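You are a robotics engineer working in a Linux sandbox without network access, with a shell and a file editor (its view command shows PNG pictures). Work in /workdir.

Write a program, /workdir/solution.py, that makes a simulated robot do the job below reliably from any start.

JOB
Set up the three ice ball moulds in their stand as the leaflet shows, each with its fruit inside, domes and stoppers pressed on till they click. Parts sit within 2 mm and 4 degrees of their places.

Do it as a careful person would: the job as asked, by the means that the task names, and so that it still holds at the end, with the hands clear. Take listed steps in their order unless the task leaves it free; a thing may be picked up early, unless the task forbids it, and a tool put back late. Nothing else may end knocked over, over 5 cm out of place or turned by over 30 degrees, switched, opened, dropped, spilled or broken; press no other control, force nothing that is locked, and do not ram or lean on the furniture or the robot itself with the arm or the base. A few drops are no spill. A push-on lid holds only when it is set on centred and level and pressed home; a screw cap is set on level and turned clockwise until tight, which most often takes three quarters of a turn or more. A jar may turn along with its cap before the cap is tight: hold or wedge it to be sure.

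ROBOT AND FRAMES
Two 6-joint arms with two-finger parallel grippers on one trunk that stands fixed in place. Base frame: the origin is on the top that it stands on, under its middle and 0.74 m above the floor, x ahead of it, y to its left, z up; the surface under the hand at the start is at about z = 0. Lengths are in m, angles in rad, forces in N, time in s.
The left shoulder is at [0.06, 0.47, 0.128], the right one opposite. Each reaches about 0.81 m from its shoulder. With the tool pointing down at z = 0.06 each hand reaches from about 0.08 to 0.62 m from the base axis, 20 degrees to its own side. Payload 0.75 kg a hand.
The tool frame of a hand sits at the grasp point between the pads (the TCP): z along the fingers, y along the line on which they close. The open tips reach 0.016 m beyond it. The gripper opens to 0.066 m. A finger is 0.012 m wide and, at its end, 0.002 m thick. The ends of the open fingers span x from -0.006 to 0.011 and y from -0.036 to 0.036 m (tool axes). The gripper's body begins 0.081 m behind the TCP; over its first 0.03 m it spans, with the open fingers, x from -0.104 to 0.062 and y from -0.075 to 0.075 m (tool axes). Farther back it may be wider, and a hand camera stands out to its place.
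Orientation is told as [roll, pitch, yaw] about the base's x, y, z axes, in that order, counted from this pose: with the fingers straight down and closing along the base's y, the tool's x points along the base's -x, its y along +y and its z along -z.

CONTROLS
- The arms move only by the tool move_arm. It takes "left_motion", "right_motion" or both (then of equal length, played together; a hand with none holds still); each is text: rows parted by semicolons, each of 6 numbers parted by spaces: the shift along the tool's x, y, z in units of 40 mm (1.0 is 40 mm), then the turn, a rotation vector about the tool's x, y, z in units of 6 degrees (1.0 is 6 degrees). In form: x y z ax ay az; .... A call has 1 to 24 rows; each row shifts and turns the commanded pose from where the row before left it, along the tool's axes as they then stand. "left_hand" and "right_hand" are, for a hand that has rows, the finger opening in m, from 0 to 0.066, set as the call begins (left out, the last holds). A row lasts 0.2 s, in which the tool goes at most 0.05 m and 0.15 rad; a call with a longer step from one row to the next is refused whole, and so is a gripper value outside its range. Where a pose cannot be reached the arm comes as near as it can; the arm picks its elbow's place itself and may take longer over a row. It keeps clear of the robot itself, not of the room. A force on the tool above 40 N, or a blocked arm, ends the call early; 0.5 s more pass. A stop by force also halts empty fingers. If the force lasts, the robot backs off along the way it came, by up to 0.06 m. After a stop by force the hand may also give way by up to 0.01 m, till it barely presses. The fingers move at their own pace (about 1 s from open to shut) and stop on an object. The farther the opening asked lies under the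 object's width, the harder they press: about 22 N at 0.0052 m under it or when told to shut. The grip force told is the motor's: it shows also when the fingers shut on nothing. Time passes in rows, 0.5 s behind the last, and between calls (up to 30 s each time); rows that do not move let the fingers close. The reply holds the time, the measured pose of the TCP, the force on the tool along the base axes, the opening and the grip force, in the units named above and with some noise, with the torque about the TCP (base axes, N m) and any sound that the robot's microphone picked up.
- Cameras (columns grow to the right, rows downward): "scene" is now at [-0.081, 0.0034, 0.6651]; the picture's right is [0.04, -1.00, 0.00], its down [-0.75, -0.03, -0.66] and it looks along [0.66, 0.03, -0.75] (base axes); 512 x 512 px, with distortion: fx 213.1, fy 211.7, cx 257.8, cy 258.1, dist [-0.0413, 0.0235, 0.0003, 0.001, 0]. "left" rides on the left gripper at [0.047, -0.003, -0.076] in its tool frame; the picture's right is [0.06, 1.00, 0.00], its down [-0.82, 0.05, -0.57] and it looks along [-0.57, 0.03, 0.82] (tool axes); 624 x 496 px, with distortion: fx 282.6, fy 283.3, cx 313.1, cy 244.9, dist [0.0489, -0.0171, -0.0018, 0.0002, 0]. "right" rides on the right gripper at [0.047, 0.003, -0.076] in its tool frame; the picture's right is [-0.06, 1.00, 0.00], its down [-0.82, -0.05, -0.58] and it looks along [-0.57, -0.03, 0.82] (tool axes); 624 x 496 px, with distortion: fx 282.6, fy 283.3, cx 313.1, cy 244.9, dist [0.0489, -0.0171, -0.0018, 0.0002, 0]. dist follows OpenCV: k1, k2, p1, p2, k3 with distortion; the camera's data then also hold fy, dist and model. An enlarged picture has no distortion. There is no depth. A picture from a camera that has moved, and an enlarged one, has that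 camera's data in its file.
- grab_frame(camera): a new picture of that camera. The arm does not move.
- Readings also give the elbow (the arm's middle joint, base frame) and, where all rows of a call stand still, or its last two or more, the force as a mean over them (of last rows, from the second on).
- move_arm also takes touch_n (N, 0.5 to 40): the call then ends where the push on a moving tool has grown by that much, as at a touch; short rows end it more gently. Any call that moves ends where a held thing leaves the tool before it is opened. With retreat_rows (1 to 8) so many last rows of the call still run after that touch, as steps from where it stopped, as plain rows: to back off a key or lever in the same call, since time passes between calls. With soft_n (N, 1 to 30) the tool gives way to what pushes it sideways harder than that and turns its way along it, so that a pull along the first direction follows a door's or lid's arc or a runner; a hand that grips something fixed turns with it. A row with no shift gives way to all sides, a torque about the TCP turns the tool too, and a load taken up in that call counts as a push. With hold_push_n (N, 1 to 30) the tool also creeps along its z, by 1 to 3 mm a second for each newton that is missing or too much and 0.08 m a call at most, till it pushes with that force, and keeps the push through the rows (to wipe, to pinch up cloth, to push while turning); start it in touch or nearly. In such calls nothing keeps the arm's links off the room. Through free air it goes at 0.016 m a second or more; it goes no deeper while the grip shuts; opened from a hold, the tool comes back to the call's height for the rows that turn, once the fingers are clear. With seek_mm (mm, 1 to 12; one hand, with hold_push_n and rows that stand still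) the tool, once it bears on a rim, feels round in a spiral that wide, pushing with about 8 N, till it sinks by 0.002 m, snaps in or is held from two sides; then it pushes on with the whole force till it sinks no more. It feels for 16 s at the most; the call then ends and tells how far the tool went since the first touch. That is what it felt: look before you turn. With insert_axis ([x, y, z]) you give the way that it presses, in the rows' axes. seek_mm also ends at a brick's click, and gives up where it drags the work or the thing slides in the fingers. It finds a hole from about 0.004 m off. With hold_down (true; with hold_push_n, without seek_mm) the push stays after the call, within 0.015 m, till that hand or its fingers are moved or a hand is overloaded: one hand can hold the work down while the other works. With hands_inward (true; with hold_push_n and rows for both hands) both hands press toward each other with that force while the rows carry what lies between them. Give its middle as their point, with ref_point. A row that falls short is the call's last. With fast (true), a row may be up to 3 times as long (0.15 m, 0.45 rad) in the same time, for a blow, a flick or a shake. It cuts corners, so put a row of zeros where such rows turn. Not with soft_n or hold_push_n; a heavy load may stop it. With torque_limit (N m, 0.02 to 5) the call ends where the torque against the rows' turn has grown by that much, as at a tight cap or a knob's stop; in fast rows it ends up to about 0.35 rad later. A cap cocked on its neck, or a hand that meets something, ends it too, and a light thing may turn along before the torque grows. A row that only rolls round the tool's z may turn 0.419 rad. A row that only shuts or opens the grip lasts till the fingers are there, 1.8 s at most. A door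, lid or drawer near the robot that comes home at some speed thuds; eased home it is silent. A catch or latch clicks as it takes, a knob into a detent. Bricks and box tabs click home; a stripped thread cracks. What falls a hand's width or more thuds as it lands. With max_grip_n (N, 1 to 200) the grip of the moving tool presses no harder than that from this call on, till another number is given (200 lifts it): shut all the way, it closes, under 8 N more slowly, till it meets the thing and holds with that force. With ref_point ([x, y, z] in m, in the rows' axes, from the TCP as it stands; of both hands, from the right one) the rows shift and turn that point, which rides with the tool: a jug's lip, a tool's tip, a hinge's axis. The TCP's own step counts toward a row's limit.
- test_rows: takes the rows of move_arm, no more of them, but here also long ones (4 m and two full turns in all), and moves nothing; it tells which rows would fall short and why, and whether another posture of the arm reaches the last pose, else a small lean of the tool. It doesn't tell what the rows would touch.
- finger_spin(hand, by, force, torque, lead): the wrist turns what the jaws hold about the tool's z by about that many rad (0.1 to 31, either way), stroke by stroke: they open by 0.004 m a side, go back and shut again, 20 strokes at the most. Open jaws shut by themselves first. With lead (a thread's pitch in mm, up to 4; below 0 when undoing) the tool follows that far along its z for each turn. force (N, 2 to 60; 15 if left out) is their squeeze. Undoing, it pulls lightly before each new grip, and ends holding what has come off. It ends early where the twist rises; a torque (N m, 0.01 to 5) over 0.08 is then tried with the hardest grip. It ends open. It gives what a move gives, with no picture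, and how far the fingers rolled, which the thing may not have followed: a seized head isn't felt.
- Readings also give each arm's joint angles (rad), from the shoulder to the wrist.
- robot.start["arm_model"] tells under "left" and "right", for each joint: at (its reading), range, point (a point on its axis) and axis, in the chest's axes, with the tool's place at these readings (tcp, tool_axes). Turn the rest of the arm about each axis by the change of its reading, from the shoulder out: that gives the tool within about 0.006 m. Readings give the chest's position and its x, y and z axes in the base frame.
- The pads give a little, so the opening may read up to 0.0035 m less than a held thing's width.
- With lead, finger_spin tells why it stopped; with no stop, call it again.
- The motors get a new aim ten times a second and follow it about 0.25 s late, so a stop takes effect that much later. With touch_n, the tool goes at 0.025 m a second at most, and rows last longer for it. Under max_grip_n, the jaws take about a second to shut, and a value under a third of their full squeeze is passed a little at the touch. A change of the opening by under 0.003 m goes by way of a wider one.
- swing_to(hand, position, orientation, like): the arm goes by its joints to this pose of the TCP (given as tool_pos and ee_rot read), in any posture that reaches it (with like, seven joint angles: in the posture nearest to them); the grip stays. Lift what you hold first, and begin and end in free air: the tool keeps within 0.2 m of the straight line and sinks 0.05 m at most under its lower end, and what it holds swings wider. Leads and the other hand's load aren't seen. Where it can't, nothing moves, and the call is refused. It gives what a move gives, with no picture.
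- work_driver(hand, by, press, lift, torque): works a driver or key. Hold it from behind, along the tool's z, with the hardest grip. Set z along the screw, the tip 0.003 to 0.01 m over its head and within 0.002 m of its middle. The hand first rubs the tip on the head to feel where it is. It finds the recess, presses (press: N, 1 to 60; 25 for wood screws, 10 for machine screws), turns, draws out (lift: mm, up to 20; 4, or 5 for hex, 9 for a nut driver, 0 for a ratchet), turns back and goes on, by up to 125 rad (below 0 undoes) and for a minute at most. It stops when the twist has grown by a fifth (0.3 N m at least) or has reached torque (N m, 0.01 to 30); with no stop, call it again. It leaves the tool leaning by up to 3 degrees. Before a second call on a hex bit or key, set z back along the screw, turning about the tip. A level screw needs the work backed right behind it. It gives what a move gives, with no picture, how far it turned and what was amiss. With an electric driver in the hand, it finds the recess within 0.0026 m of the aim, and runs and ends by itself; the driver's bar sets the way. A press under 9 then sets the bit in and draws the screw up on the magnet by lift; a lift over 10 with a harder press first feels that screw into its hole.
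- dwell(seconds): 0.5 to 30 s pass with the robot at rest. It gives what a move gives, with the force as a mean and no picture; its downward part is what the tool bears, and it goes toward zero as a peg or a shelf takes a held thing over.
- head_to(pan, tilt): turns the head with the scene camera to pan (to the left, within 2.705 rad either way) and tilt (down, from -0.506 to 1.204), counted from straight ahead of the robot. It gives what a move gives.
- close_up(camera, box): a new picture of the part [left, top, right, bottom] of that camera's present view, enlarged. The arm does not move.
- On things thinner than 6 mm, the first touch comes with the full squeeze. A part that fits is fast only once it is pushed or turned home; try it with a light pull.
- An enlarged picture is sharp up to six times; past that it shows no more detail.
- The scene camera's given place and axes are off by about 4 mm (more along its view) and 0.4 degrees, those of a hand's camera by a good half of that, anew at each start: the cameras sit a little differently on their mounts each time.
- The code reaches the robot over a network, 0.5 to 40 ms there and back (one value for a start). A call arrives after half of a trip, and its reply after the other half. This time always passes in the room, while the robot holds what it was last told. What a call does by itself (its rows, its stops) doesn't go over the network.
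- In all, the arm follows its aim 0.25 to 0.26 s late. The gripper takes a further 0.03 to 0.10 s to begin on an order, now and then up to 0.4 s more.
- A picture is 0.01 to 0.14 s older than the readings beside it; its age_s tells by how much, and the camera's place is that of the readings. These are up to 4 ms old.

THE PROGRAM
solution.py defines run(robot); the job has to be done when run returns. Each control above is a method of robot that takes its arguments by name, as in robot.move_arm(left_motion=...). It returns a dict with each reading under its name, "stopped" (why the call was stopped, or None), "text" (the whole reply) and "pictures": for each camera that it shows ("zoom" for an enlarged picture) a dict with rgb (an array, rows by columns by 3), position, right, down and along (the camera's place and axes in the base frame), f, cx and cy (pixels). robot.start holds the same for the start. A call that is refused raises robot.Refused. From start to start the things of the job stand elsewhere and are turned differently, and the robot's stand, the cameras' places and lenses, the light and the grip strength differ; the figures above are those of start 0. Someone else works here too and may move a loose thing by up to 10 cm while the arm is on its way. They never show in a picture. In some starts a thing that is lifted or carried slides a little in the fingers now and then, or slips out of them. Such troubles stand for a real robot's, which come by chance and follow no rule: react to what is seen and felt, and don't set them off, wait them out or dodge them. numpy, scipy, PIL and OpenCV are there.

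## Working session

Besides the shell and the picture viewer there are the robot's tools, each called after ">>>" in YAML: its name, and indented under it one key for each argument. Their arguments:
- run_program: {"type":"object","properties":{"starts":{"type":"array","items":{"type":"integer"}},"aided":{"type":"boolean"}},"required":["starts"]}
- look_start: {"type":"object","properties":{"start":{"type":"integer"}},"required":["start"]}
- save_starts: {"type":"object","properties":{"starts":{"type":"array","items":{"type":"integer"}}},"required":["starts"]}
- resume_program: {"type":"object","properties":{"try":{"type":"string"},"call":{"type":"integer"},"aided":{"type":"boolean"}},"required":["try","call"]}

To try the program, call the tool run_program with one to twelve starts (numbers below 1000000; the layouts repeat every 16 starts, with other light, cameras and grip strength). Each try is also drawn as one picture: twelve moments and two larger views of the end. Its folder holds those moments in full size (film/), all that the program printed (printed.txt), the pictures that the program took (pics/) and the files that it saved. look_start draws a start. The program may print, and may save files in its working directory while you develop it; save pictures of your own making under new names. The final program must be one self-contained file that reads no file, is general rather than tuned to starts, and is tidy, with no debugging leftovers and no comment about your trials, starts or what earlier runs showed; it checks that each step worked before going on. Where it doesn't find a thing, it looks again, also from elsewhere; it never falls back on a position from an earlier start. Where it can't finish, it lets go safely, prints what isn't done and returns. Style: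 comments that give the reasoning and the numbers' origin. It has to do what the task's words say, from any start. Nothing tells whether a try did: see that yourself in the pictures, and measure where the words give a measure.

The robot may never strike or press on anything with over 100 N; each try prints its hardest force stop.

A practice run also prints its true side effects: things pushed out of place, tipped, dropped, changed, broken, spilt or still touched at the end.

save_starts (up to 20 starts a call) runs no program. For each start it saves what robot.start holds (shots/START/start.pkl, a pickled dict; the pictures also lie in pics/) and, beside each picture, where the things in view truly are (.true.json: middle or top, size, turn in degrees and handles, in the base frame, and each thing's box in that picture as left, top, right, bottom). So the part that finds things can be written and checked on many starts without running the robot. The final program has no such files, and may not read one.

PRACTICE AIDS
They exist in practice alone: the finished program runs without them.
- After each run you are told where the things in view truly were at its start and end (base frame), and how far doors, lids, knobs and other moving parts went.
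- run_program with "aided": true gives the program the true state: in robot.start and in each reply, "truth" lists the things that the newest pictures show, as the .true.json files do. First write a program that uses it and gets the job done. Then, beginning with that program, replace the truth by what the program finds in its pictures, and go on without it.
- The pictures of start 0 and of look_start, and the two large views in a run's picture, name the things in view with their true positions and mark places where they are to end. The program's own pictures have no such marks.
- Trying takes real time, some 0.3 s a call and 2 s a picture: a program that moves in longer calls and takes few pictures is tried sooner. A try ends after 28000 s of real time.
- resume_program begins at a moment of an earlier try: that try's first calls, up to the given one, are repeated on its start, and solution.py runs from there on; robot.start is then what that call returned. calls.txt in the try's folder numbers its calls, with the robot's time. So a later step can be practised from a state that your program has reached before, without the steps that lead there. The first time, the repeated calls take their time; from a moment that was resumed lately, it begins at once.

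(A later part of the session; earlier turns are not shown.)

```bash
cd /workdir/dev; cat src/a_base.py src/b_vision.py
```

```text
import itertools

import cv2
import numpy as np
from scipy.spatial.transform import Rotation

MM = 0.001
DEG = np.pi / 180
UP = np.array([0.0, 0.0, 1.0])
TOOL_DOWN = np.diag([-1.0, 1.0, -1.0])    # the tool's axes at roll = pitch = yaw = 0


class Trouble(Exception):
    """A step did not work; the caller looks again and retries."""


# ---------------------------------------------------------------- poses (4 x 4, base frame)

def unit(vector):
    vector = np.asarray(vector, float)
    return vector / np.maximum(np.linalg.norm(vector, axis=-1, keepdims=True), 1e-12)


def turn(rotation_vector):
    return cv2.Rodrigues(np.asarray(rotation_vector, float))[0]


def turn_vector(rotation):
    return Rotation.from_matrix(rotation).as_rotvec()


def pose_of(position=(0, 0, 0), rotation=np.eye(3)):
    pose = np.eye(4)
    pose[:3, :3], pose[:3, 3] = rotation, position
    return pose


def inverse(pose):
    return pose_of(-pose[:3, :3].T @ pose[:3, 3], pose[:3, :3].T)


def apply(pose, points):
    return np.asarray(points) @ pose[:3, :3].T + pose[:3, 3]


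def shifted(pose, shift):
    return pose_of(pose[:3, 3] + shift, pose[:3, :3])


def angle_between(a, b):
    return np.arctan2(np.linalg.norm(np.cross(a, b)), np.dot(a, b))


def turn_onto(a, b):
    """The shortest rotation that takes direction a to direction b."""
    normal = np.cross(a, b)
    if np.linalg.norm(normal) < 1e-9:
        normal = np.cross(a, [0.6, 0.8, 0.1])
    return turn(unit(normal) * angle_between(a, b))


def gap_between(a, b):
    """Distance and angle between two poses."""
    return np.linalg.norm(a[:3, 3] - b[:3, 3]), np.linalg.norm(turn_vector(a[:3, :3].T @ b[:3, :3]))


def blend(a, b, share):
    rotation = a[:3, :3] @ turn(share * turn_vector(a[:3, :3].T @ b[:3, :3]))
    return pose_of(a[:3, 3] + share * (b[:3, 3] - a[:3, 3]), rotation)


def heading(azimuth):
    return np.array([np.cos(azimuth), np.sin(azimuth), 0.0])


def circle(count):
    """Points on the unit circle about z."""
    angles = np.arange(count) * 2 * np.pi / count
    return np.c_[np.cos(angles), np.sin(angles), np.zeros(count)]


def wrapped(angle):
    return (angle + np.pi) % (2 * np.pi) - np.pi

# ---------------------------------------------------------------- pictures

def ramp(values, low, high):
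    return np.clip((values - low) / (high - low), 0, 1)


def sample(image, pixels):
    """The image's values at pixels of any shape (..., 2), interpolated."""
    flat = pixels.reshape(-1, pixels.shape[-2], 2).astype(np.float32)
    values = cv2.remap(image, flat[..., 0], flat[..., 1], cv2.INTER_LINEAR, borderMode=cv2.BORDER_REPLICATE)
    return values.reshape(pixels.shape[:-1] + image.shape[2:])


def camera_pose(picture):
    axes = np.column_stack([picture["right"], picture["down"], picture["along"]])
    return pose_of(picture["position"], Rotation.from_matrix(axes).as_matrix())


class Lens:
    """A pinhole camera at a pose (x right, y down, z along the view)."""

    def __init__(self, picture, pose):
        self.pose, self.focal = pose, picture["f"]
        self.centre = np.array([picture["cx"], picture["cy"]])
        self.size = np.array(np.shape(picture["rgb"])[1::-1])

    @property
    def eye(self):
        return self.pose[:3, 3]

    def project(self, points):
        local = (np.asarray(points) - self.eye) @ self.pose[:3, :3]
        return local[..., :2] / np.maximum(local[..., 2:], 0.005) * self.focal + self.centre

    def rays(self, pixels):
        flat = (np.asarray(pixels, float) - self.centre) / self.focal
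        return unit(np.concatenate([flat, np.ones_like(flat[..., :1])], axis=-1)) @ self.pose[:3, :3].T

    def on_level(self, pixels, height):
        rays = self.rays(pixels)
        return self.eye + rays * (height - self.eye[2]) / np.minimum(rays[..., 2:], -0.05)

    def scale(self, point):
        """Pixels per metre at a point."""
        return self.focal / max((point - self.eye) @ self.pose[:3, 2], 0.02)

    def box_around(self, points):
        pixels = self.project(points)
        corners = np.clip([pixels.min(axis=0), pixels.max(axis=0)], 0, self.size)
        return [int(value) for value in corners.ravel()]


class View(Lens):
    """An enlarged picture (these have no distortion), with what is derived from it."""

    def __init__(self, picture, pose):
        super().__init__(picture, pose)
        self.rgb = cv2.GaussianBlur(np.asarray(picture["rgb"], np.float32), (0, 0), 0.8)
        self.hidden = self.blank()        # pixels that show the fingers or the thing they hold
        self.hidden[:2] = self.hidden[-2:] = self.hidden[:, :2] = self.hidden[:, -2:] = 1
        self.cues = {}

    def blank(self):
        return np.zeros(self.rgb.shape[:2], np.uint8)

    def cover(self, hulls, grow=0):
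        """The mask of convex bodies, each given by points in the base frame."""
        mask = self.blank()
        for points in hulls:
            pixels = np.clip(self.project(points), -4000, 4000)
            cv2.fillConvexPoly(mask, cv2.convexHull(np.round(pixels * 8).astype(np.int32)), 1, shift=3)
        return cv2.dilate(mask, np.ones((2 * grow + 1,) * 2)) if grow else mask

    def cue(self, name):
        """An image that is higher, by about 1, on things of that sort than around them."""
        if name not in self.cues:
            self.cues[name] = self.make_cue(name).astype(np.float32)
        return self.cues[name]

    def make_cue(self, name):
        # Ratios of the channels hardly change with shade and exposure. Wood has a redness of
        # about 0.25 and a yellowness of 0.35; pink 0.7 and -0.3; blue -0.45 for both; teal -0.9 and 0.
        red, green, blue = np.moveaxis(np.log(self.rgb + 12), 2, 0)
        redness, yellowness = red - green, green - blue
        if name == "blue":
            return ramp(-redness - 2 * yellowness, -0.2, 0.6) * ramp(redness, 0.4, 0.15)
        if name == "pink":
            return ramp(redness - 1.5 * yellowness, 0.05, 0.5) * ramp(redness, -0.05, 0.12)
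        if name == "teal":
            return ramp(-redness, -0.05, 0.45)
        if name == "red":
            return ramp(redness, 0.4, 0.9)
        if name == "yellow":
            return 4 * yellowness
        if name == "grey":
            return 4 * (blue - red)
        return {"bright": 6, "dark": -2}[name] * np.log(self.rgb.mean(axis=2) + 12)

    def patches(self, colour, reach):
        """The mask of what has a silicone part's colour (pink takes in the cherry too)."""
        if colour == "pink":
            return (self.cue("pink") > 0.6).astype(np.uint8)
        hue, saturation, value = np.moveaxis(cv2.cvtColor(self.rgb, cv2.COLOR_RGB2HSV), 2, 0)
        low, high = (199, 255) if colour == "blue" else (135, 199)
        sure = ((hue >= low) & (hue < high) & (saturation * value > 0.22 * (value + 30))).astype(np.uint8)
        # A wall seen at a glancing angle mirrors the wood and turns greyish.
        near = cv2.distanceTransform(1 - sure, cv2.DIST_L2, 3) < reach
        return sure | (near & (self.cue(colour) > 0.3) & (saturation < 0.35))


# ---------------------------------------------------------------- shapes

class Edges:
    """Points on a body's visible edges, in its frame, with a step `across` each edge.

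    The cue, if any, falls in that direction. Edges that are not `bold` have close neighbours, and
    are looked for only when the pose is nearly right.
    """

    def __init__(self, points, tangents, across=None, cue=None, bold=False, text=0):
        self.points, self.tangents, self.across = points, tangents, across
        self.cue, self.bold, self.text = cue, bold, text

    def only(self, keep):
        across = None if self.across is None else self.across[keep]
        return Edges(self.points[keep], self.tangents[keep], across, self.cue, self.bold, self.text)

    def moved(self, pose):
        across = None if self.across is None else self.across @ pose[:3, :3].T
        return Edges(apply(pose, self.points), self.tangents @ pose[:3, :3].T, across,
                     self.cue, self.bold, self.text)


class Solid:
    """A body of revolution about z, from its profile: (radius, height) in mm, foot first.

    `creases` names the corners of the profile that show as lines. A flat face catches more light
    than the wall beside it: 1 means that it gets darker outward there, -1 inward, 0 either way.
    """

    GRID = 0.1 * MM

    def __init__(self, profile, creases):
        self.profile = np.array(profile, float) * MM
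        self.radius, self.height = self.profile.max(axis=0)
        self.middle = UP * self.height / 2
        rings = [r * circle(32) + z * UP for r, z in self.profile]
        self.hulls = [np.vstack(pair) for pair, rise in zip(zip(rings, rings[1:]), np.diff(self.profile[:, 1]))
                      if rise > 0]
        spokes = [circle(int(np.clip(self.profile[k, 0] / (0.45 * MM), 20, 56))) for k in creases]
        self.crease_points = np.vstack([self.profile[k, 0] * out + self.profile[k, 1] * UP
                                        for k, out in zip(creases, spokes)])
        self.crease_tangents = np.cross(UP, np.vstack(spokes))
        self.crease_shade = np.vstack([sense * out for sense, out in zip(creases.values(), spokes)])
        # The cross-section, a little shrunk, tells whether a line of sight passes through the body.
        half = np.zeros((600, 400), np.uint8)
        cv2.fillPoly(half, [np.round(self.profile / self.GRID).astype(np.int32)], 1)
        self.section = cv2.erode(np.hstack([half[:, :0:-1], half]), np.ones((5, 5)), borderValue=0)[:, 399:]

    def blocks(self, points, directions, distances):
        """Whether the lines from the points along the directions meet the body."""
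        along = points[:, None] + directions[:, None] * distances[None, :, None]
        row = np.clip(along[..., 2] / self.GRID, 0, 599).astype(int)
        column = np.clip(np.hypot(along[..., 0], along[..., 1]) / self.GRID, 0, 399).astype(int)
        return self.section[row, column].any(axis=1)

    def grazed(self, eye):
        """Points where the view grazes the smooth flanks, and the tangents there."""
        points, tangents = [np.zeros((0, 3))], [np.zeros((0, 3))]
        distance, azimuth = np.hypot(eye[0], eye[1]), np.arctan2(eye[1], eye[0])
        for foot, run in zip(self.profile, np.diff(self.profile, axis=0)):
            length = np.linalg.norm(run)
            if run[1] <= 0 or length < 2.5 * MM:
                continue
            cosine = (run[1] * foot[0] - run[0] * (foot[1] - eye[2])) / (run[1] * distance + 1e-12)
            if abs(cosine) < 1:
                count = int(length / (1.5 * MM))
                spots = foot + run * (np.arange(count)[:, None] + 0.5) / count
                for out in (heading(azimuth + np.arccos(cosine)), heading(azimuth - np.arccos(cosine))):
                    points.append(spots[:, :1] * out + spots[:, 1:] * UP)
                    tangents.append(np.tile(unit(run[0] * out + run[1] * UP), (count, 1)))
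        return np.vstack(points), np.vstack(tangents)

    def edges(self, eye, cue):
        """The outline, with the cue falling across it, and the edges within it, as seen from eye."""
        points, tangents = self.grazed(eye)
        shade = np.vstack([np.zeros_like(points), self.crease_shade])
        points, tangents = np.vstack([points, self.crease_points]), np.vstack([tangents, self.crease_tangents])
        size = 2.3 * max(self.radius, self.height / 2)
        seen = ~self.blocks(points, unit(eye - points), np.linspace(0.4 * MM, size, 70))
        points, tangents, shade = points[seen], tangents[seen], shade[seen]
        sight = unit(points - eye)
        across = unit(np.cross(sight, tangents))
        depths = np.linspace(-size, size, 121)
        ahead, behind = (self.blocks(points + sign * 0.9 * MM * across, sight, depths) for sign in (1, -1))
        across[ahead] *= -1
        return [Edges(points, tangents, across, cue, bold=True).only(ahead != behind),
                Edges(points, tangents, shade, "bright", bold=True).only(ahead & behind & shade.any(axis=1)),
                Edges(points, tangents).only(ahead & behind & ~shade.any(axis=1))]

    def placed(self, pose):
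        return [apply(pose, hull) for hull in self.hulls]


class Ball:
    """A fruit; like a Solid, its frame sits at its foot."""

    def __init__(self, diameter):
        self.radius, self.height = diameter * MM / 2, diameter * MM
        self.middle = UP * self.radius
        self.shell = np.vstack([np.cos(rise) * circle(20) + np.sin(rise) * UP
                                for rise in np.linspace(-1.4, 1.4, 11)]) * self.radius + self.middle

    def edges(self, eye, cue):
        frame = turn_onto(UP, eye - self.middle)
        out, sine = circle(40) @ frame.T, self.radius / np.linalg.norm(eye - self.middle)
        points = self.middle + self.radius * (out * np.sqrt(max(0, 1 - sine ** 2)) + frame[:, 2] * sine)
        return [Edges(points, np.cross(frame[:, 2], out), out, cue, bold=True)]

    def placed(self, pose):
        return [apply(pose, self.shell)]


# The parts' sizes were measured in close pictures of them.
CUP = Solid([(0, 0), (27, 0), (28.5, 1.5), (28.5, 36), (26.6, 36), (25, 34.4), (25, 28), (24, 28),
             (22.2, 18.8), (17, 11), (9.2, 5.8), (0, 4)], creases={1: 1, 2: 0, 3: 1, 4: -1})
DOME = Solid([(0, 26), (17, 17), (22.8, 0), (24.3, 1.5), (24.3, 7), (28.5, 7), (28.5, 16), (23.5, 16),
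              (21.4, 20.2), (18.7, 23.5), (15.2, 26.1), (11, 28), (11, 41), (6.2, 41), (5.2, 40),
              (5.2, 27), (0, 27)], creases={2: -1, 3: 0, 5: 1, 6: 1, 7: -1, 12: 1, 14: -1})
STOPPER = Solid([(0, 0), (3.9, 0), (4.9, 1), (4.9, 8.8), (8.8, 8.8), (8.8, 20.8), (7.6, 23), (0, 23)],
                creases={1: 1, 2: 0, 4: 1, 5: 0, 6: 1})


# ---------------------------------------------------------------- fitting shapes to pictures

def locate_edges(view, pose, edges, reach):
    """Search up to `reach` pixels across each edge point for the picture's edge.

    Returns the points in sight, their normals in the picture, the pixels found, and how
    convincing each is, from 0 to 1.
    """
    placed = edges.moved(pose)
    pixels = view.project(placed.points)
    inside = ((pixels > 0) & (pixels < view.size - 1)).all(axis=1)
    inside[inside] = view.hidden[pixels[inside, 1].astype(int), pixels[inside, 0].astype(int)] == 0
    if not inside.any():
        return np.zeros((0, 3)), np.zeros((0, 2)), np.zeros((0, 2)), np.zeros(0)
    placed, pixels = placed.only(inside), pixels[inside]
    along = unit(view.project(placed.points + 0.1 * MM * placed.tangents) - pixels)
    normals = along[:, ::-1] * [1, -1]
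    steps = np.arange(-reach - 3, reach + 4.0)
    if edges.cue:
        outward = view.project(placed.points + 0.1 * MM * placed.across) - pixels
        normals *= np.where((outward * normals).sum(axis=1) < 0, -1, 1)[:, None]
    lines = pixels[:, None] + normals[:, None] * steps[:, None]
    colours = (sample(view.rgb, lines + along[:, None]) + sample(view.rgb, lines - along[:, None])) / 2
    slopes = np.linalg.norm(colours[:, 2:] - colours[:, :-2], axis=2)
    strength = slopes[:, 2:-2] / (colours[:, 3:-3].mean(axis=2) + 60)
    strength = strength / (strength + 0.08)
    strength *= (slopes[:, 2:-2] >= slopes[:, 1:-3]) & (slopes[:, 2:-2] >= slopes[:, 3:-1])
    if edges.cue:
        cue = view.cue(edges.cue)
        if edges.text:                    # fill in the letters, which would pass for a label's edge
            letter = int(np.clip(edges.text * view.scale(placed.points[0]), 1, 15)) * 2 + 1
            cue = cv2.morphologyEx(cue, cv2.MORPH_CLOSE, np.ones((letter, letter)))
        levels = sample(cue, lines)
        strength *= np.clip(2 * (levels[:, :-6] - levels[:, 6:]), 0.3 if reach < 4 else 0, 1)
    strength *= sample(view.hidden, lines[:, 3:-3]) == 0
    rows = np.arange(len(pixels))
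    best = np.argmax(strength * np.exp(-0.6 * (steps[3:-3] / reach) ** 2), axis=1)
    before, peak, after = (slopes[rows, best + k] for k in (1, 2, 3))
    offsets = steps[best + 3] + np.clip(0.5 * (after - before) / np.maximum(2 * peak - before - after, 1e-6), -1, 1)
    return edges.points[inside], normals, pixels + normals * offsets[:, None], ramp(strength[rows, best], 0.15, 0.6)


def refine(view, pose, edges_of, pivot, spread, reaches, prior=None):
    """Move a body until its edges lie on the picture's.

    edges_of(eye) gives the edges seen from a point of the body's frame. `spread` holds the
    deviations to be expected from the prior pose: of the pivot's place along the base axes, and
    of the turn about them. Returns the pose and the information (inverse covariance) on it.
    """
    prior = pose if prior is None else prior
    stiffness = 1 / np.square(spread)
    information = np.diag(stiffness)
    for reach in reaches:
        groups = [edges for edges in edges_of(apply(inverse(pose), view.eye)) if edges.bold or reach <= 6]
        points, normals, found, trust = map(np.concatenate, zip(*(
            locate_edges(view, pose, edges, reach) for edges in groups)))
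        for narrow in (1.0, 0.6, 0.4):
            world, centre = apply(pose, points), apply(pose, pivot)
            local = (world - view.eye) @ view.pose[:3, :3]
            misses = ((found - view.project(world)) * normals).sum(axis=1)
            pull = np.c_[normals, -(normals * local[:, :2]).sum(axis=1) / local[:, 2]]
            pull = (pull * view.focal / local[:, 2:]) @ view.pose[:3, :3].T
            slopes = np.c_[pull, np.cross(world - centre, pull)]
            # Neighbouring points err alike, so each counts as if it were a pixel or two off.
            weights = trust / (1 + (misses / (narrow * reach * 0.7)) ** 2) ** 2 / max(1.0, reach / 4) ** 2
            drift = np.r_[centre - apply(prior, pivot), turn_vector(pose[:3, :3] @ prior[:3, :3].T)]
            information = slopes.T @ (slopes * weights[:, None]) + np.diag(stiffness)
            step = np.linalg.solve(information, slopes.T @ (weights * misses) - stiffness * drift)
            rotation = turn(step[3:]) @ pose[:3, :3]
            pose = pose_of(centre + step[:3] - rotation @ pivot, rotation)
    return pose, information


def support(view, pose, edges, within=1.0):
    """For each edge point in sight, how well the picture bears it out, from 0 to 1."""
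    points, normals, found, trust = locate_edges(view, pose, edges, 3)
    misses = ((found - view.project(apply(pose, points))) * normals).sum(axis=1)
    return trust * np.exp(-0.5 * (misses / within) ** 2)


def narrowing(reach):
    """Search widths from `reach` pixels down to 2."""
    widths = [int(np.clip(reach, 3, 40))]
    while widths[-1] > 3:
        widths.append(max(3, int(widths[-1] * 0.62)))
    return widths + [2, 2]
```

```bash
cd /workdir/dev; cat src/b_vision2.py
```

```text
# ---------------------------------------------------------------- the stand

# The leaflet: from the robot's left, blue takes the cherry, pink the melon ball, teal the grape.
COLOURS = ("blue", "pink", "teal")
# The stand's frame lies on the table under its middle, with x pointing away from the labels.
SOCKETS = {colour: np.array([5, y, 10]) * MM for colour, y in zip(COLOURS, (76, 0, -76))}
PLATE_HALF, PLATE_TOP = np.array([46.5, 115.5]) * MM, 10 * MM
RING = Solid([(28.9, 0), (32.45, 0), (32.45, 14), (29.9, 14), (28.9, 13), (28.9, 0)], creases={2: 1, 4: -1})
LABEL_HALF = np.array([7, 28]) * MM


def label_middle(colour):
    return np.array([-37 * MM, SOCKETS[colour][1], 10.4 * MM])


def rectangle(middle, half):
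    return middle + np.array([[1, 1, 0], [-1, 1, 0], [-1, -1, 0], [1, -1, 0]]) * [half[0], half[1], 0]


def polygon_edges(corners, spacing, **kind):
    """The edges of a level polygon whose corners run anticlockwise."""
    points, tangents = [], []
    for start, end in zip(corners, np.roll(corners, -1, axis=0)):
        count = int(np.linalg.norm(end - start) / spacing)
        points.append(start + (end - start) * np.linspace(0, 1, count + 2)[1:-1, None])
        tangents.append(np.tile(unit(end - start), (count, 1)))
    points, tangents = np.vstack(points), np.vstack(tangents)
    return Edges(points, tangents, np.cross(tangents, UP), **kind)


def stand_edges(eye, mounted):
    """The edges of the stand, and of the parts in it: (solid, colour, pose in the stand) each."""
    rings = [(RING, None, pose_of(socket)) for socket in SOCKETS.values()]
    groups = [(None, polygon_edges(rectangle(label_middle(colour), LABEL_HALF), 2.2 * MM,
                                   cue=colour, bold=True, text=1.6 * MM)) for colour in COLOURS]
    plate = polygon_edges(rectangle(np.zeros(3), PLATE_HALF), 9 * MM, cue="grey")
    # The plate is bevelled: its outline is the upper bevel on the far sides, the lower on the near.
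    turned_away = ((eye - plate.points) * plate.across).sum(axis=1) < 0
    plate.points[:, 2] = np.where(turned_away, 8.7 * MM, 2.2 * MM)
    groups.append((None, plate))
    out = circle(40)
    for body in rings:
        # A ring's top is brighter than its walls and the shade at their feet.
        outer, inner = apply(body[2], 32.55 * MM * out + 14 * MM * UP), apply(body[2], 29 * MM * out + 12.5 * MM * UP)
        wall_in_sight = (unit(inner - eye) * out).sum(axis=1) > 0.12
        groups += [(body, Edges(outer, np.cross(UP, out), out, "bright")),
                   (body, Edges(inner, np.cross(UP, out), -out, "bright").only(wall_in_sight))]
    for body in mounted:
        solid, colour, pose = body
        groups += [(body, edges.moved(pose)) for edges in solid.edges(apply(inverse(pose), eye), colour)]
    seen = []
    for owner, edges in groups:
        clear = np.ones(len(edges.points), bool)
        for body in rings + mounted:
            if body is not owner:
                solid, _, pose = body
                local = apply(inverse(pose), edges.points)
                near = clear & (np.hypot(local[:, 0], local[:, 1]) < 0.09)
                sight = unit(apply(inverse(pose), eye) - local[near])
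                clear[near] = ~solid.blocks(local[near], sight, np.arange(0, 0.1, 1.5 * MM))
        seen.append(edges.only(clear))
    return seen


def fit_stand(view, guess, mounted, spread, reach):
    """The stand's pose near a guess, the information on it, and how well the picture bears it out."""
    groups = stand_edges(apply(inverse(guess), view.eye), mounted)
    pivot = label_middle("pink")
    widths = narrowing(reach * view.scale(guess[:3, 3]))
    rough, _ = refine(view, guess, lambda eye: groups, pivot, spread, [width for width in widths if width > 4])
    groups = stand_edges(apply(inverse(rough), view.eye), mounted)
    fits = []
    # The labels lie on one line, which leaves the turn about it to the finer edges: try several.
    for rock in np.array([0, -1, 1]) * min(spread[4], 3 * DEG):
        start = rough @ pose_of(pivot, turn([0, rock, 0])) @ pose_of(-pivot)
        pose, information = refine(view, start, lambda eye: groups, pivot, spread, (5, 4, 3, 2, 2), guess)
        borne = np.concatenate([support(view, pose, edges) for edges in groups])
        fits.append((pose, information, borne.sum() / (len(borne) + 30)))
    return max(fits, key=lambda fit: fit[2])


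# ---------------------------------------------------------------- the fingers

# One finger in the tool frame, with y counted outward from its pad: the corners of the tip, and
# the lines that run back from them (measured in the hand cameras' pictures).
TIP_FRONT, TIP_BACK = np.array([8.0, 0.3, 16]) * MM, np.array([-1.75, 0, 16]) * MM
BACK_LINE, OUTER_LINE = np.array([-20.45, 5.7, -56]) * MM, np.array([5.8, 15, -31]) * MM
TIPS = np.array([3, 0, 16]) * MM                     # the point between the fingertips


def both_fingers(points, opening):
    points = np.asarray(points) + [0, opening / 2, 0]
    return points, points * [1, -1, 1]


def finger_hulls(opening):
    return both_fingers([TIP_FRONT, TIP_BACK, TIP_BACK + 1.3 * BACK_LINE, TIP_FRONT + 1.3 * OUTER_LINE,
                         np.array([14, 60, -45]) * MM, np.array([-20, 60, -55]) * MM], opening)


def finger_edges(opening):
    lines = [(np.array([7.5, 0, 16]) * MM, np.array([-9.25, 0, 0]) * MM, [0, -1, 0], np.linspace(0.2, 0.8, 8)),
             (TIP_BACK, BACK_LINE, [0, -1, 0], np.linspace(0.05, 0.9, 25)),
             (np.array([8.3, 0.6, 16]) * MM, OUTER_LINE, [1, 0, 1], np.linspace(0.05, 0.9, 25))]
    points = np.vstack([start + run * shares[:, None] for start, run, _, shares in lines])
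    tangents = np.vstack([np.tile(unit(run), (len(shares), 1)) for _, run, _, shares in lines])
    across = np.vstack([np.tile(unit(out), (len(shares), 1)) for _, _, out, shares in lines])
    return Edges(np.vstack(both_fingers(points, opening)), np.vstack(both_fingers(tangents, 0)),
                 np.vstack(both_fingers(across, 0)), "dark", bold=True)


# ---------------------------------------------------------------- loose parts

FRUITS = {"blue": ("cherry", 22), "pink": ("melon ball", 24), "teal": ("grape", 20)}       # diameters, mm
SHAPES = {"cup": CUP, "dome": DOME, "stopper": STOPPER}
BOARD_TOP = 11 * MM


def axes_at(tilt, count):
    return [np.sin(tilt * DEG) * out + np.cos(tilt * DEG) * UP for out in circle(count)]


# How a part may come to rest: standing, leaning on a board's edge, on its side, or on its head.
LEANING = axes_at(13, 6) + axes_at(24, 10)
RESTING_AXES = {"cup": [UP] + LEANING + axes_at(90, 10) + [-UP],
                "dome": [UP] + LEANING + axes_at(85, 8) + axes_at(125, 8) + [-UP],
                "stopper": [UP] + axes_at(90, 18) + [-UP]}
# The areas that their outlines can have, seen from any side (square metres).
AREAS = {"cup": (1500e-6, 5200e-6), "dome": (1100e-6, 4200e-6), "stopper": (130e-6, 620e-6)}


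class Part:
    """One of the twelve things to be set up."""

    def __init__(self, kind, colour):
        self.kind, self.colour = kind, colour
        if kind == "fruit":
            self.name, self.shape = FRUITS[colour][0], Ball(FRUITS[colour][1])
            self.cue = "red" if self.name == "cherry" else "yellow"
        else:
            self.name, self.shape, self.cue = f"{colour} {kind}", SHAPES[kind], colour
        self.pose = None                  # where it was last seen lying

    @property
    def middle(self):
        return apply(self.pose, self.shape.middle)

    def edges(self, eye):
        return self.shape.edges(eye, self.cue)

    def borne_out(self, view, pose):
        """Support of the outline, and of the edges within it."""
        outline, *inner = [support(view, pose, edges) for edges in self.edges(apply(inverse(pose), view.eye))]
        return outline, np.concatenate(inner + [np.zeros(0)])


def lowest(shape, pose):
    return min(hull[:, 2].min() for hull in shape.placed(pose))


def centroid(mask):
    moments = cv2.moments(mask, True)
    return np.array([moments["m10"], moments["m01"]]) / max(moments["m00"], 1)


def overlap(a, b):
    return np.count_nonzero(a & b) / max(np.count_nonzero(a | b), 1)


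def blobs(view, mask):
    """Each connected patch, holes filled, with its place on the table and its area there."""
    mask = cv2.morphologyEx(mask & ~view.hidden, cv2.MORPH_OPEN, np.ones((3, 3)))
    for contour in cv2.findContours(mask, cv2.RETR_EXTERNAL, cv2.CHAIN_APPROX_SIMPLE)[0]:
        if cv2.contourArea(contour) > 40:
            blob = cv2.drawContours(view.blank(), [contour], 0, 1, -1) & ~view.hidden
            pixel = centroid(blob)
            place = view.on_level(pixel, 20 * MM)
            slant = view.rays(pixel) @ view.pose[:3, 2]
            yield blob, place, np.count_nonzero(blob) * slant / view.scale(place) ** 2


def is_cherry(view, blob):
    """A cherry is a deeper red than the pink silicone, without its bluish tinge."""
    red, green, blue = np.median(np.log(view.rgb[cv2.erode(blob, np.ones((3, 3))) > 0] + 12), axis=0)
    return (red - green) + 2 * (green - blue) > 0.8


def judge_part(view, blob, part, pose):
    """About 1.3 where the part in this pose explains the blob well, under 1 where it does not."""
    outline, inner = part.borne_out(view, pose)
    floor = lowest(part.shape, pose)
    unlikely = (0.1 * (pose[2, 2] < 0.7 and part.kind != "stopper")          # knocked over
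                + 15 * max(0, -0.006 - floor, floor - BOARD_TOP - 0.006))      # sunk in or afloat
    return (overlap(view.cover(part.shape.placed(pose)) & ~view.hidden, blob) - unlikely
            + 0.3 * outline.sum() / (len(outline) + 1) + 0.5 * (inner - 0.3).sum() / (len(outline) + 20))


def fit_part(view, blob, part, depth_spread):
    """The resting pose in which the part explains the blob best, as (score, pose)."""
    shape, middle, starts = part.shape, centroid(blob), []
    for axis in RESTING_AXES[part.kind]:
        pose = pose_of(rotation=turn_onto(UP, axis))
        pose = shifted(pose, UP * (BOARD_TOP / 2 - lowest(shape, pose)))
        centre = apply(pose, shape.middle)
        pose = shifted(pose, view.on_level(middle, centre[2]) - centre)
        seen_at = centroid(view.cover(shape.placed(pose)) & ~view.hidden)
        pose = shifted(pose, view.on_level(middle, centre[2]) - view.on_level(seen_at, centre[2]))
        starts.append((overlap(view.cover(shape.placed(pose)) & ~view.hidden, blob) + 0.1 * (axis[2] > 0.7), pose))
    starts.sort(key=lambda start: -start[0])
    size = shape.radius * view.scale(starts[0][1][:3, 3])
    # First each pose is only shifted, which cannot go far astray; the best may then turn too.
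    fits = []
    for _, pose in [start for start in starts if start[0] > starts[0][0] - 0.2][:20]:
        groups = part.edges(apply(inverse(pose), view.eye))
        pose, _ = refine(view, pose, lambda eye: groups, shape.middle, [0.015, 0.015, depth_spread] + [0.2 * DEG] * 3,
                         narrowing(0.15 * size + 3)[:-2])
        fits.append((judge_part(view, blob, part, pose), pose))
    for _, pose in sorted(fits, key=lambda fit: -fit[0])[:4]:
        # A stopper can stand only straight.
        tilt = 3 * DEG if abs(pose[2, 2]) > 0.9 and part.kind == "stopper" else 12 * DEG
        pose, _ = refine(view, pose, part.edges, shape.middle, [0.015, 0.015, depth_spread, tilt, tilt, 15 * DEG],
                         [int(0.1 * size) + 4] + narrowing(0.1 * size + 3))
        fits.append((judge_part(view, blob, part, pose), pose))
    return max(fits, key=lambda fit: fit[0])


def fit_fruit(view, pixel, part, depth_spread):
    """The fruit fitted near a pixel, as (score, pose); the score is low where it is not this fruit."""
    ball = part.shape
    pose = pose_of(view.on_level(pixel, ball.radius + BOARD_TOP / 2) - ball.middle)
    size = ball.radius * view.scale(pose[:3, 3])
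    pose, _ = refine(view, pose, part.edges, ball.middle, [0.01, 0.01, depth_spread] + [DEG] * 3,
                     narrowing(0.4 * size + 2))
    return judge_fruit(view, pose, part), pose


def judge_fruit(view, pose, part):
    disc = view.cover(part.shape.placed(pose))
    rim = max(3, int(0.2 * part.shape.radius * view.scale(pose[:3, 3])))
    inside = cv2.erode(disc, np.ones((rim, rim))) & ~view.hidden
    around = cv2.dilate(disc, np.ones((3 * rim, 3 * rim))) & ~cv2.dilate(disc, np.ones((rim, rim))) & ~view.hidden
    if np.count_nonzero(inside) < 20 or np.count_nonzero(around) < 10:
        return 0.0
    cue = view.cue(part.cue)
    # The cue must be high all over it, which rules out the boards' hollow rings and the wood's grain.
    filled = ramp(np.percentile(cue[inside > 0], 20) - np.median(cue[around > 0]), 0.1, 0.6)
    redness = np.percentile(np.log((view.rgb[inside > 0, 0] + 12) / (view.rgb[inside > 0, 1] + 12)), 85)
    hue_fits = {"cherry": ramp(redness, 0.7, 1.0) * is_cherry(view, inside), "melon ball": ramp(redness, 0.0, 0.2),
                "grape": ramp(redness, 0.3, 0.1)}[part.name]
    outline = part.borne_out(view, pose)[0]
    return float(filled * hue_fits * outline.sum() / max(len(outline), 20))


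def fruit_spots(view, part, size):
    """Pixels where the fruit's cue stands out in a spot of about that radius, best first."""
    cue = view.cue(part.cue)
    spot = cv2.GaussianBlur(cue, (0, 0), 0.45 * size) - cv2.GaussianBlur(cue, (0, 0), 1.2 * size)
    peaks = (spot >= cv2.dilate(spot, np.ones((int(size) * 2 + 1,) * 2))) & (spot > 0.15) & (view.hidden == 0)
    rows, columns = np.nonzero(peaks)
    return np.c_[columns, rows][np.argsort(-spot[rows, columns])]


def sightings(view, parts, wanted, depth_spread, focus):
    """All convincing fits (score, part, pose) of the parts at table places for which wanted(place) holds.

    `focus` is a point at the distance where they are looked for.
    """
    found = []
    for colour in COLOURS:
        alike = [part for part in parts if part.colour == colour and part.kind != "fruit"]
        for blob, place, area in blobs(view, view.patches(colour, 0.008 * view.scale(focus))) if alike else ():
            sized = [part for part in alike if AREAS[part.kind][0] < area < AREAS[part.kind][1]]
            if wanted(place) and not (colour == "pink" and area < 700e-6 and is_cherry(view, blob)):
                fits = [(fit_part(view, blob, part, depth_spread), part) for part in sized]
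                found += [(score, part, pose) for (score, pose), part in fits if score > 0.9]
    for part in parts:
        if part.kind == "fruit":
            spots = fruit_spots(view, part, part.shape.radius * view.scale(focus))
            for pixel in [spot for spot in spots if wanted(view.on_level(spot, 15 * MM))][:8]:
                score, pose = fit_fruit(view, pixel, part, depth_spread)
                if score > 0.3:
                    found.append((score, part, pose))
    return found
```

```bash
cd /workdir/dev; cat src/c_arm.py src/d_bench.py
```

```text
# ---------------------------------------------------------------- the arms

ROW_SHIFT, ROW_TURN = 0.04, 6 * DEG       # the units of a row of move_arm
FULL_OPEN = 0.066
WALL_Y = -0.595                           # the room's wall, just beyond the right shoulder
# Joint friction: how far a command has to lead a joint that rises, or one that falls (rad).
LEAD_RISING = np.array([2.5, 8, 12, 6, 7, 5]) * 1e-3
LEAD_FALLING = np.array([-2.5, -18, -15, -6, -8, -5]) * 1e-3
# A step back by this much frees each joint from its friction and the play of its gear.
SLACK = np.array([24, 42, 42, 28, 28, 22]) * 1e-3


class Arm:
    """One arm with its gripper.

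    Joints are waist, shoulder, elbow, forearm roll, wrist pitch and wrist roll. Poses given to
    the moves are true poses: `offsets` (true joint angles minus read ones, learnt from pictures
    of the stand) and `lead` (command minus reading) turn them into commands.
    """

    def __init__(self, robot, side):
        self.robot, self.side = robot, side
        model = robot.start["arm_model"][side]
        chest = np.array(robot.start["chest position"])
        points = np.array(model["point"]) + chest
        sense = np.sign(model["axis"][0][2])
        self.senses = np.array([sense, 1, 1, sense, 1, sense])
        self.limits = np.sort(np.delete(model["range"], 2, axis=0) * self.senses[:, None], axis=1)
        self.shoulder, elbow, wrist = points[1], points[3], points[5]
        self.upper_arm = np.linalg.norm(elbow - self.shoulder)
        self.forearm = np.linalg.norm(wrist - elbow)
        self.hand = np.linalg.norm(model["tcp"] + chest - wrist)
        # The upper arm is cranked: the elbow lies this angle ahead of the shoulder's reading.
        reach = (elbow - self.shoulder) @ heading(sense * model["at"][0])
        self.crank = np.arctan2(reach, elbow[2] - self.shoulder[2]) - model["at"][1]
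        self.offsets, self.lead = np.zeros(6), np.zeros(6)
        self.ways = None
        self.command = None               # the commanded pose, None while it isn't known
        self.heard = ""
        self.note(robot.start)

    def note(self, reply):
        self.joints = np.delete(reply[self.side + "_joint angles"], 2) * self.senses
        self.opening = reply[self.side + "_gripper_width"]
        self.force = np.array(reply[self.side + "_ft_force"])
        rotation = Rotation.from_euler("xyz", reply[self.side + "_ee_rot"]).as_matrix()
        self.reading = pose_of(reply[self.side + "_tool_pos"], rotation @ TOOL_DOWN)
        self.heard += reply["text"].lower()

    # -- kinematics

    def forward(self, joints):
        across = np.array([0.0, 1.0, 0.0])
        waist = turn(UP * joints[0])
        elbow = self.shoulder + waist @ turn(across * (joints[1] + self.crank))[:, 2] * self.upper_arm
        forearm = waist @ turn(across * (joints[1] + joints[2]))
        tool = forearm @ turn(UP * joints[3]) @ turn(across * joints[4]) @ turn(UP * joints[5])
        return pose_of(elbow + forearm[:, 2] * self.forearm + tool[:, 2] * self.hand, tool)

    def solve(self, pose):
        """Joint angles for a pose, elbow up; a pose out of reach gives the stretched arm."""
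        wrist = pose[:3, 3] - pose[:3, 2] * self.hand - self.shoulder
        cosine = np.clip((wrist @ wrist - self.upper_arm ** 2 - self.forearm ** 2)
                         / (2 * self.upper_arm * self.forearm), -1, 1)
        bend = np.arccos(cosine)
        waist = np.arctan2(wrist[1], wrist[0])
        lean = (np.arctan2(np.hypot(wrist[0], wrist[1]), wrist[2])
                - np.arctan2(self.forearm * np.sin(bend), self.upper_arm + self.forearm * cosine))
        rest = (turn(UP * waist) @ turn([0, lean + bend, 0])).T @ pose[:3, :3]
        return np.array([waist, lean - self.crank, bend + self.crank, np.arctan2(rest[1, 2], rest[0, 2]),
                         np.arccos(np.clip(rest[2, 2], -1, 1)), np.arctan2(rest[2, 1], -rest[2, 0])])

    def strain(self, joints):
        """0 for an easy posture, growing toward awkward ones, infinite for those not to be taken."""
        # The back of the upper arm swings out behind the shoulder when the hand comes near.
        back = 0.3 * np.sin(joints[1]) - 0.02 * np.cos(joints[1])
        back_y = self.shoulder[1] + back * np.sin(joints[0]) - 0.03 * abs(np.cos(joints[0]))
        bend = joints[2] - self.crank
        margins = np.r_[joints - self.limits[:, 0], self.limits[:, 1] - joints]
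        if back_y < WALL_Y or margins.min() < 0.13 or bend < 0.4 or joints[4] < 0.3 or abs(joints[3]) > 1.5:
            return np.inf
        # A nearly straight elbow or wrist follows its command badly.
        return (4 * max(0, 0.9 - bend) ** 2 + 4 * max(0, 0.7 - joints[4]) ** 2
                + 10 * max(0, 0.3 - margins.min()) + 0.3 * joints[3] ** 2 + 0.02 * joints[5] ** 2)

    @property
    def pose(self):
        """Where the tool is believed to be."""
        return self.forward(self.joints + self.offsets)

    def aim(self, pose):
        return self.solve(pose) - self.offsets + self.lead

    # -- moves

    def play(self, poses, opening=None, **options):
        """Send the commanded poses as one row each; returns why the arm stopped, or None."""
        if opening is not None:
            options[self.side + "_hand"] = float(np.clip(opening, 0, FULL_OPEN))
        for first in range(0, len(poses), 24):
            rows = []
            for pose in poses[first:first + 24]:
                step = inverse(self.command) @ pose
                row = np.r_[step[:3, 3] / ROW_SHIFT, turn_vector(step[:3, :3]) / ROW_TURN]
                rows.append(" ".join(f"{value:.5f}" for value in row))
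                self.command = pose
            reply = self.robot.move_arm(**{self.side + "_motion": ";".join(rows)}, **options)
            self.note(reply)
            if reply["stopped"] or "out of reach" in reply["text"]:
                self.command, self.exact = self.reading, False
                return reply["stopped"] or "out of reach"
        return None

    def rows_along(self, stations, stride=0.045):
        """Commanded poses that pass the joint-space stations, within the limits of a row."""
        poses, joints = [], self.solve(self.command)
        for station in stations:
            fine = [self.forward(q) for q in np.linspace(joints, station, 9)]
            need = max(max(shift / stride, angle / 0.135)
                       for shift, angle in map(gap_between, fine, fine[1:]))
            count = max(1, int(np.ceil(8 * need)))
            poses += [self.forward(q) for q in np.linspace(joints, station, count + 1)[1:]]
            joints = station
        return poses

    def swing(self, pose):
        """An absolute move in free air; after it the commanded pose is known again."""
        joints = self.solve(pose) - self.offsets
        command = self.forward(joints)
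        angles = Rotation.from_matrix(command[:3, :3] @ TOOL_DOWN).as_euler("xyz")
        reply = self.robot.swing_to(hand=self.side, position=command[:3, 3].tolist(),
                                    orientation=angles.tolist(),
                                    like=np.insert(joints * self.senses, 2, 0).tolist())
        self.note(reply)
        self.command, self.exact = (self.reading, False) if reply["stopped"] else (command, True)
        return reply["stopped"]

    def route(self, pose, height):
        """Stations up to `height`, across by the joints, and down to the pose."""
        here = self.forward(self.solve(self.command) + self.offsets)
        ends = [shifted(end, UP * max(0, height - end[2, 3])) for end in (here, pose)]
        across = [self.forward(q) for q in np.linspace(self.solve(ends[0]), self.solve(ends[1]), 5)]
        across = [shifted(way, UP * max(0, height - way[2, 3])) for way in across]
        return [self.solve(way) for way in across + [pose]]

    def travel(self, pose, height, opening=None):
        self.lead, self.ways = np.zeros(6), None
        stopped = self.play(self.rows_along([q - self.offsets for q in self.route(pose, height)]), opening)
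        if stopped:
            raise Trouble(f"the {self.side} arm was stopped on its way: {stopped}")

    def settle(self, pose, onward):
        """Come to the pose with each joint last moving as it will on the way to `onward`.

        Friction and gear play then stand the same after every such approach and all through the
        next move, so what a picture shows here can be corrected to a fraction of a millimetre.
        """
        if self.ways is None:
            self.ways = np.where(self.solve(onward) - self.solve(pose) > -2e-3, 1, -1)
            self.lead = np.where(self.ways > 0, LEAD_RISING, LEAD_FALLING)
        goal = self.aim(pose)
        back = self.aim(shifted(pose, 0.006 * unit(pose[:3, 3] - onward[:3, 3]))) - self.ways * SLACK
        approach = [self.forward(goal + share * (back - goal)) for share in (1, 0.6, 0.3, 0.1, 0)]
        stopped = self.play(self.rows_along([back]) + approach)
        if stopped:
            raise Trouble(f"the {self.side} arm was stopped near its goal: {stopped}")
        self.lead = goal - self.joints

    def slide(self, pose, stride=0.008, **options):
        """A short straight move that keeps the present lead."""
        goal = self.forward(self.aim(pose))
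        shift, angle = gap_between(self.command, goal)
        count = max(1, int(np.ceil(max(shift / stride, angle / 0.06))))
        return self.play([blend(self.command, goal, (k + 1) / count) for k in range(count)], **options)

    def grip(self, opening, **options):
        self.play([self.command], opening, **options)


# ---------------------------------------------------------------- what lies on the bench

# A part's place when it is home, above its socket's floor: the bowl's bottom is 4 mm thick, the
# dome's 7 mm skirt enters the 36 mm cup, and the stopper's 8.8 mm plug enters the 41 mm dome.
SEAT_HEIGHTS = {"cup": 0, "fruit": 4 * MM, "dome": 29 * MM, "stopper": 61.2 * MM}
TABLE_X, TABLE_Y = (0.0, 0.66), (-0.57, 0.60)        # the part of the table where things are looked for


class Relief:
    """A height map of the things on the table, for keeping the hands off them."""

    CELL = 2.5 * MM
    CORNER, SHAPE = np.array([-0.15, -0.7]), (360, 560)
    LEVELS = np.array([11.5, 21, 25, 30, 36, 42, 48, 56, 68, 82, 96, 130, 180, 230, 290]) * MM

    def __init__(self, heights=None):
        self.heights = np.zeros(self.SHAPE, np.float32) if heights is None else heights.copy()
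        self.layers = None

    @classmethod
    def cells(cls, points):
        """Column and row in the map."""
        return ((np.asarray(points)[..., :2] - cls.CORNER) / cls.CELL)[..., ::-1]

    @classmethod
    def grid(cls, height):
        rows, columns = np.indices(cls.SHAPE)
        return np.dstack([cls.CORNER[0] + rows * cls.CELL, cls.CORNER[1] + columns * cls.CELL,
                          np.full(cls.SHAPE, height)])

    def add(self, hulls):
        for points in hulls:
            mask = np.zeros(self.SHAPE, np.uint8)
            cv2.fillConvexPoly(mask, cv2.convexHull(np.round(self.cells(points)).astype(np.int32)), 1)
            self.heights = np.maximum(self.heights, mask * np.float32(points[:, 2].max()))
        self.layers = None

    def height_at(self, point):
        column, row = np.clip(np.round(self.cells(point)).astype(int), 0, np.array(self.SHAPE[::-1]) - 1)
        return self.heights[row, column]

    def clearance(self, points):
        """How far each point is from the nearest thing, the table apart; negative inside one."""
        if self.layers is None:
            self.layers = []
            for below, level in zip(np.r_[1 * MM, self.LEVELS], self.LEVELS):
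                mask = (self.heights > below).astype(np.uint8)
                if (self.heights[mask > 0] <= level).any():
                    gap = cv2.distanceTransform(1 - mask, cv2.DIST_L2, 5) - cv2.distanceTransform(mask, cv2.DIST_L2, 5)
                    self.layers.append((level, gap * self.CELL))
        cells = self.cells(points)
        return np.min([np.maximum(sample(gap, cells), points[..., 2] - level) for level, gap in self.layers], axis=0)


def from_above(view, image, height):
    """An image of the view, laid out like the relief's map as if all were at that height."""
    pixels = view.project(Relief.grid(height)).astype(np.float32)
    return cv2.remap(image, pixels[..., 0], pixels[..., 1], cv2.INTER_NEAREST)


def on_table(places):
    x, y = places[..., 0], places[..., 1]
    return (x > TABLE_X[0]) & (x < TABLE_X[1]) & (y > TABLE_Y[0]) & (y < TABLE_Y[1])


def outlines(mask, least_area):
    contours = cv2.findContours(mask.astype(np.uint8), cv2.RETR_EXTERNAL, cv2.CHAIN_APPROX_SIMPLE)[0]
    return [contour for contour in contours if cv2.contourArea(contour) > least_area]


def leaflet_mask(view, stand_mask):
    """The leaflet is the large white thing on the table; its drawings would pass for parts."""
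    darkest, brightest = view.rgb.min(axis=2), view.rgb.max(axis=2)
    rows, columns = np.indices(darkest.shape)
    white = (darkest > 0.83 * brightest) & (darkest > 0.8 * np.median(brightest)) & (stand_mask == 0)
    places = view.on_level(np.dstack([columns, rows]), 0)
    white &= (np.abs(places[..., 1]) < 0.5) & (places[..., 0] > 0.15)
    white = cv2.morphologyEx(white.astype(np.uint8), cv2.MORPH_CLOSE, np.ones((5, 5)))
    mask = view.blank()
    for contour in outlines(cv2.morphologyEx(white, cv2.MORPH_OPEN, np.ones((7, 7))), 1200):
        cv2.fillConvexPoly(mask, cv2.convexHull(contour), 1)
    return mask


def board_heights(views):
    """The boards are dark brown rectangles; the tan rings on them stand up to 21 mm high."""
    dark, tan = np.zeros(Relief.SHAPE, np.uint8), np.zeros(Relief.SHAPE, np.uint8)
    within = on_table(Relief.grid(0))
    for view in views:
        red, green, blue = np.moveaxis(from_above(view, view.rgb, BOARD_TOP), 2, 0)
        wooden = within & (red > 1.15 * green) & (green > 1.05 * blue) | within & (green > 1.25 * blue)
        wooden &= from_above(view, 1 - view.hidden, BOARD_TOP) > 0
        table = np.percentile(green[wooden], 60)
        dark |= wooden & (green < 0.64 * table)
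        tan |= wooden & (green > 0.72 * table)
    heights = np.zeros(Relief.SHAPE, np.float32)
    solid = cv2.morphologyEx(cv2.morphologyEx(dark, cv2.MORPH_CLOSE, np.ones((3, 3))), cv2.MORPH_OPEN, np.ones((9, 9)))
    for contour in outlines(solid, 0.012 / Relief.CELL ** 2):
        cv2.fillConvexPoly(heights, np.round(cv2.boxPoints(cv2.minAreaRect(contour))).astype(np.int32), BOARD_TOP)
    inner = cv2.erode(heights, np.ones((11, 11))) > 0
    heights[cv2.morphologyEx(tan & inner, cv2.MORPH_CLOSE, np.ones((5, 5))) > 0] = 0.0205
    return heights


class Bench:
    """What is known of the stand, the parts and the rest of the table."""

    def __init__(self, robot):
        self.robot = robot
        picture = robot.start["pictures"]["scene"]
        self.lens = Lens(picture, camera_pose(picture))
        self.parts = [Part(kind, colour) for kind in SEAT_HEIGHTS for colour in COLOURS]
        self.placed = []                  # the parts that are in the stand
        self.stand = None
        self.leaflet, self.boards = Relief(), Relief()

    @property
    def loose(self):
        return [part for part in self.parts if part not in self.placed]

    def seat(self, part):
        """The part's home, in the stand's frame."""
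        return pose_of(SOCKETS[part.colour] + UP * SEAT_HEIGHTS[part.kind])

    def mounted(self):
        return [(part.shape, part.colour, self.seat(part)) for part in self.placed if part.kind != "fruit"]

    def stand_hulls(self):
        plate = np.vstack([rectangle(UP * height, PLATE_HALF) for height in (0, PLATE_TOP)])
        bodies = [(RING, None, pose_of(socket)) for socket in SOCKETS.values()] + self.mounted()
        return [apply(self.stand, plate)] + [hull for solid, _, pose in bodies for hull in solid.placed(self.stand @ pose)]

    def relief(self, without=None):
        relief = Relief(np.maximum(self.leaflet.heights, self.boards.heights))
        relief.add(self.stand_hulls())
        for part in self.loose:
            if part.pose is not None and part is not without:
                relief.add(part.shape.placed(part.pose))
        return relief

    def conceal(self, view):
        """Hide what has the parts' colours but is not a loose part: the labels and the moulds so far."""
        labels = [apply(self.stand, rectangle(label_middle(colour), LABEL_HALF + 2.5 * MM)) for colour in COLOURS]
        view.hidden |= view.cover(labels)
        view.hidden |= view.cover([hull for solid, _, pose in self.mounted() for hull in solid.placed(self.stand @ pose)],
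                                  int(2.5 * MM * view.scale(self.stand[:3, 3])) + 1)

    def may_lie_at(self, place):
        return on_table(place) and self.leaflet.height_at(place) == 0

    # -- the scene camera

    def scene_view(self, points):
        picture = self.robot.close_up(camera="scene", box=self.lens.box_around(points))["pictures"]["zoom"]
        return View(picture, self.lens.pose)

    def stand_guesses(self, view):
        """Where the stand was, then wherever two label-sized patches lie as two of its labels do."""
        if self.stand is not None:
            yield self.stand
        spots = [(colour, view.on_level(centroid(blob), PLATE_TOP)) for colour in COLOURS
                 for blob, _, area in blobs(view, cv2.morphologyEx(view.patches(colour, 0), cv2.MORPH_CLOSE, np.ones((5, 5))))
                 if 350e-6 < area < 1100e-6]
        for (first, here), (second, there) in itertools.combinations(spots, 2):
            apart = label_middle(first) - label_middle(second)
            if first != second and abs(np.linalg.norm(here - there) - apart[1]) < 0.01:
                rotation = turn_onto(apart, here - there)
                yield pose_of((here - rotation @ label_middle(first)) * [1, 1, 0], rotation)

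    def find_stand(self, views):
        for view in views:
            for guess in self.stand_guesses(view):
                pose, _, quality = fit_stand(view, guess, self.mounted(), [0.01, 0.01, 0.006, 0.01, 0.01, 0.1], 0.008)
                if quality > 0.45:
                    if self.stand is None:
                        # The stand is on the table, which corrects the camera's height.
                        self.lens.pose[2, 3] -= pose[2, 3]
                    self.stand = levelled(pose)
                    return
        raise Trouble("the stand is not to be seen")

    def survey(self):
        """Look over the table in three strips; both hands have to be out of the way."""
        views = [self.scene_view(rectangle(np.array([0.3, y, 0]), (0.26, 0.21))) for y in (0.04, 0.33, -0.27)]
        self.find_stand(views)
        shadow = np.zeros(Relief.SHAPE, np.uint8)
        for view in views:
            leaflet = leaflet_mask(view, view.cover(self.stand_hulls(), 6))
            shadow |= from_above(view, leaflet, 0)
            view.hidden |= leaflet
            self.conceal(view)
        # The leaflet leans back from its foot at 56 degrees; take it for 65, and as 0.28 m high.
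        behind = np.cumsum(np.maximum.accumulate(shadow, axis=0), axis=0) * Relief.CELL
        self.leaflet = Relief(np.minimum(behind * np.tan(65 * DEG), 0.28).astype(np.float32))
        missing = [part for part in self.loose if not self.still_there(views, part)]
        found = []
        for view in views:
            margin = 0.035 * view.scale(self.stand[:3, 3])

            def wanted(place):
                pixel = view.project(place)
                return self.may_lie_at(place) and (pixel > margin).all() and (pixel < view.size - margin).all()

            found += sightings(view, missing, wanted, 0.004, self.stand[:3, 3])
        for part in self.adopt(found):
            self.hide(views, part)
        self.boards = Relief(board_heights(views))
        return views

    def hide(self, views, part, pose=None):
        for view in views:
            view.hidden |= view.cover(part.shape.placed(part.pose if pose is None else pose), 3)

    def still_there(self, views, part):
        if part.pose is None:
            return False
        view = min(views, key=lambda view: np.abs(view.project(part.middle) - view.size / 2).max())
        pose, _ = refine(view, part.pose, part.edges, part.shape.middle, [0.004, 0.004, 0.002] + [DEG] * 3, (6, 4, 3, 2))
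        outline = part.borne_out(view, pose)[0]
        if len(outline) < 12 or outline.mean() < 0.7 or (part.kind == "fruit" and judge_fruit(view, pose, part) < 0.3):
            return False
        self.hide(views, part, pose)
        return True

    def adopt(self, found):
        """Take the best sighting of each part, and each spot for one part only."""
        taken = []
        for _, part, pose in sorted(found, key=lambda sighting: -sighting[0]):
            middle = apply(pose, part.shape.middle)
            if part not in taken and all(np.linalg.norm((other.middle - middle)[:2]) > 0.016 for other in taken):
                part.pose = pose
                taken.append(part)
        return taken


def levelled(pose):
    """The same place and heading, flat on the table."""
    return pose_of(pose[:3, 3] * [1, 1, 0], turn_onto(pose[:3, 2], UP) @ pose[:3, :3])
```

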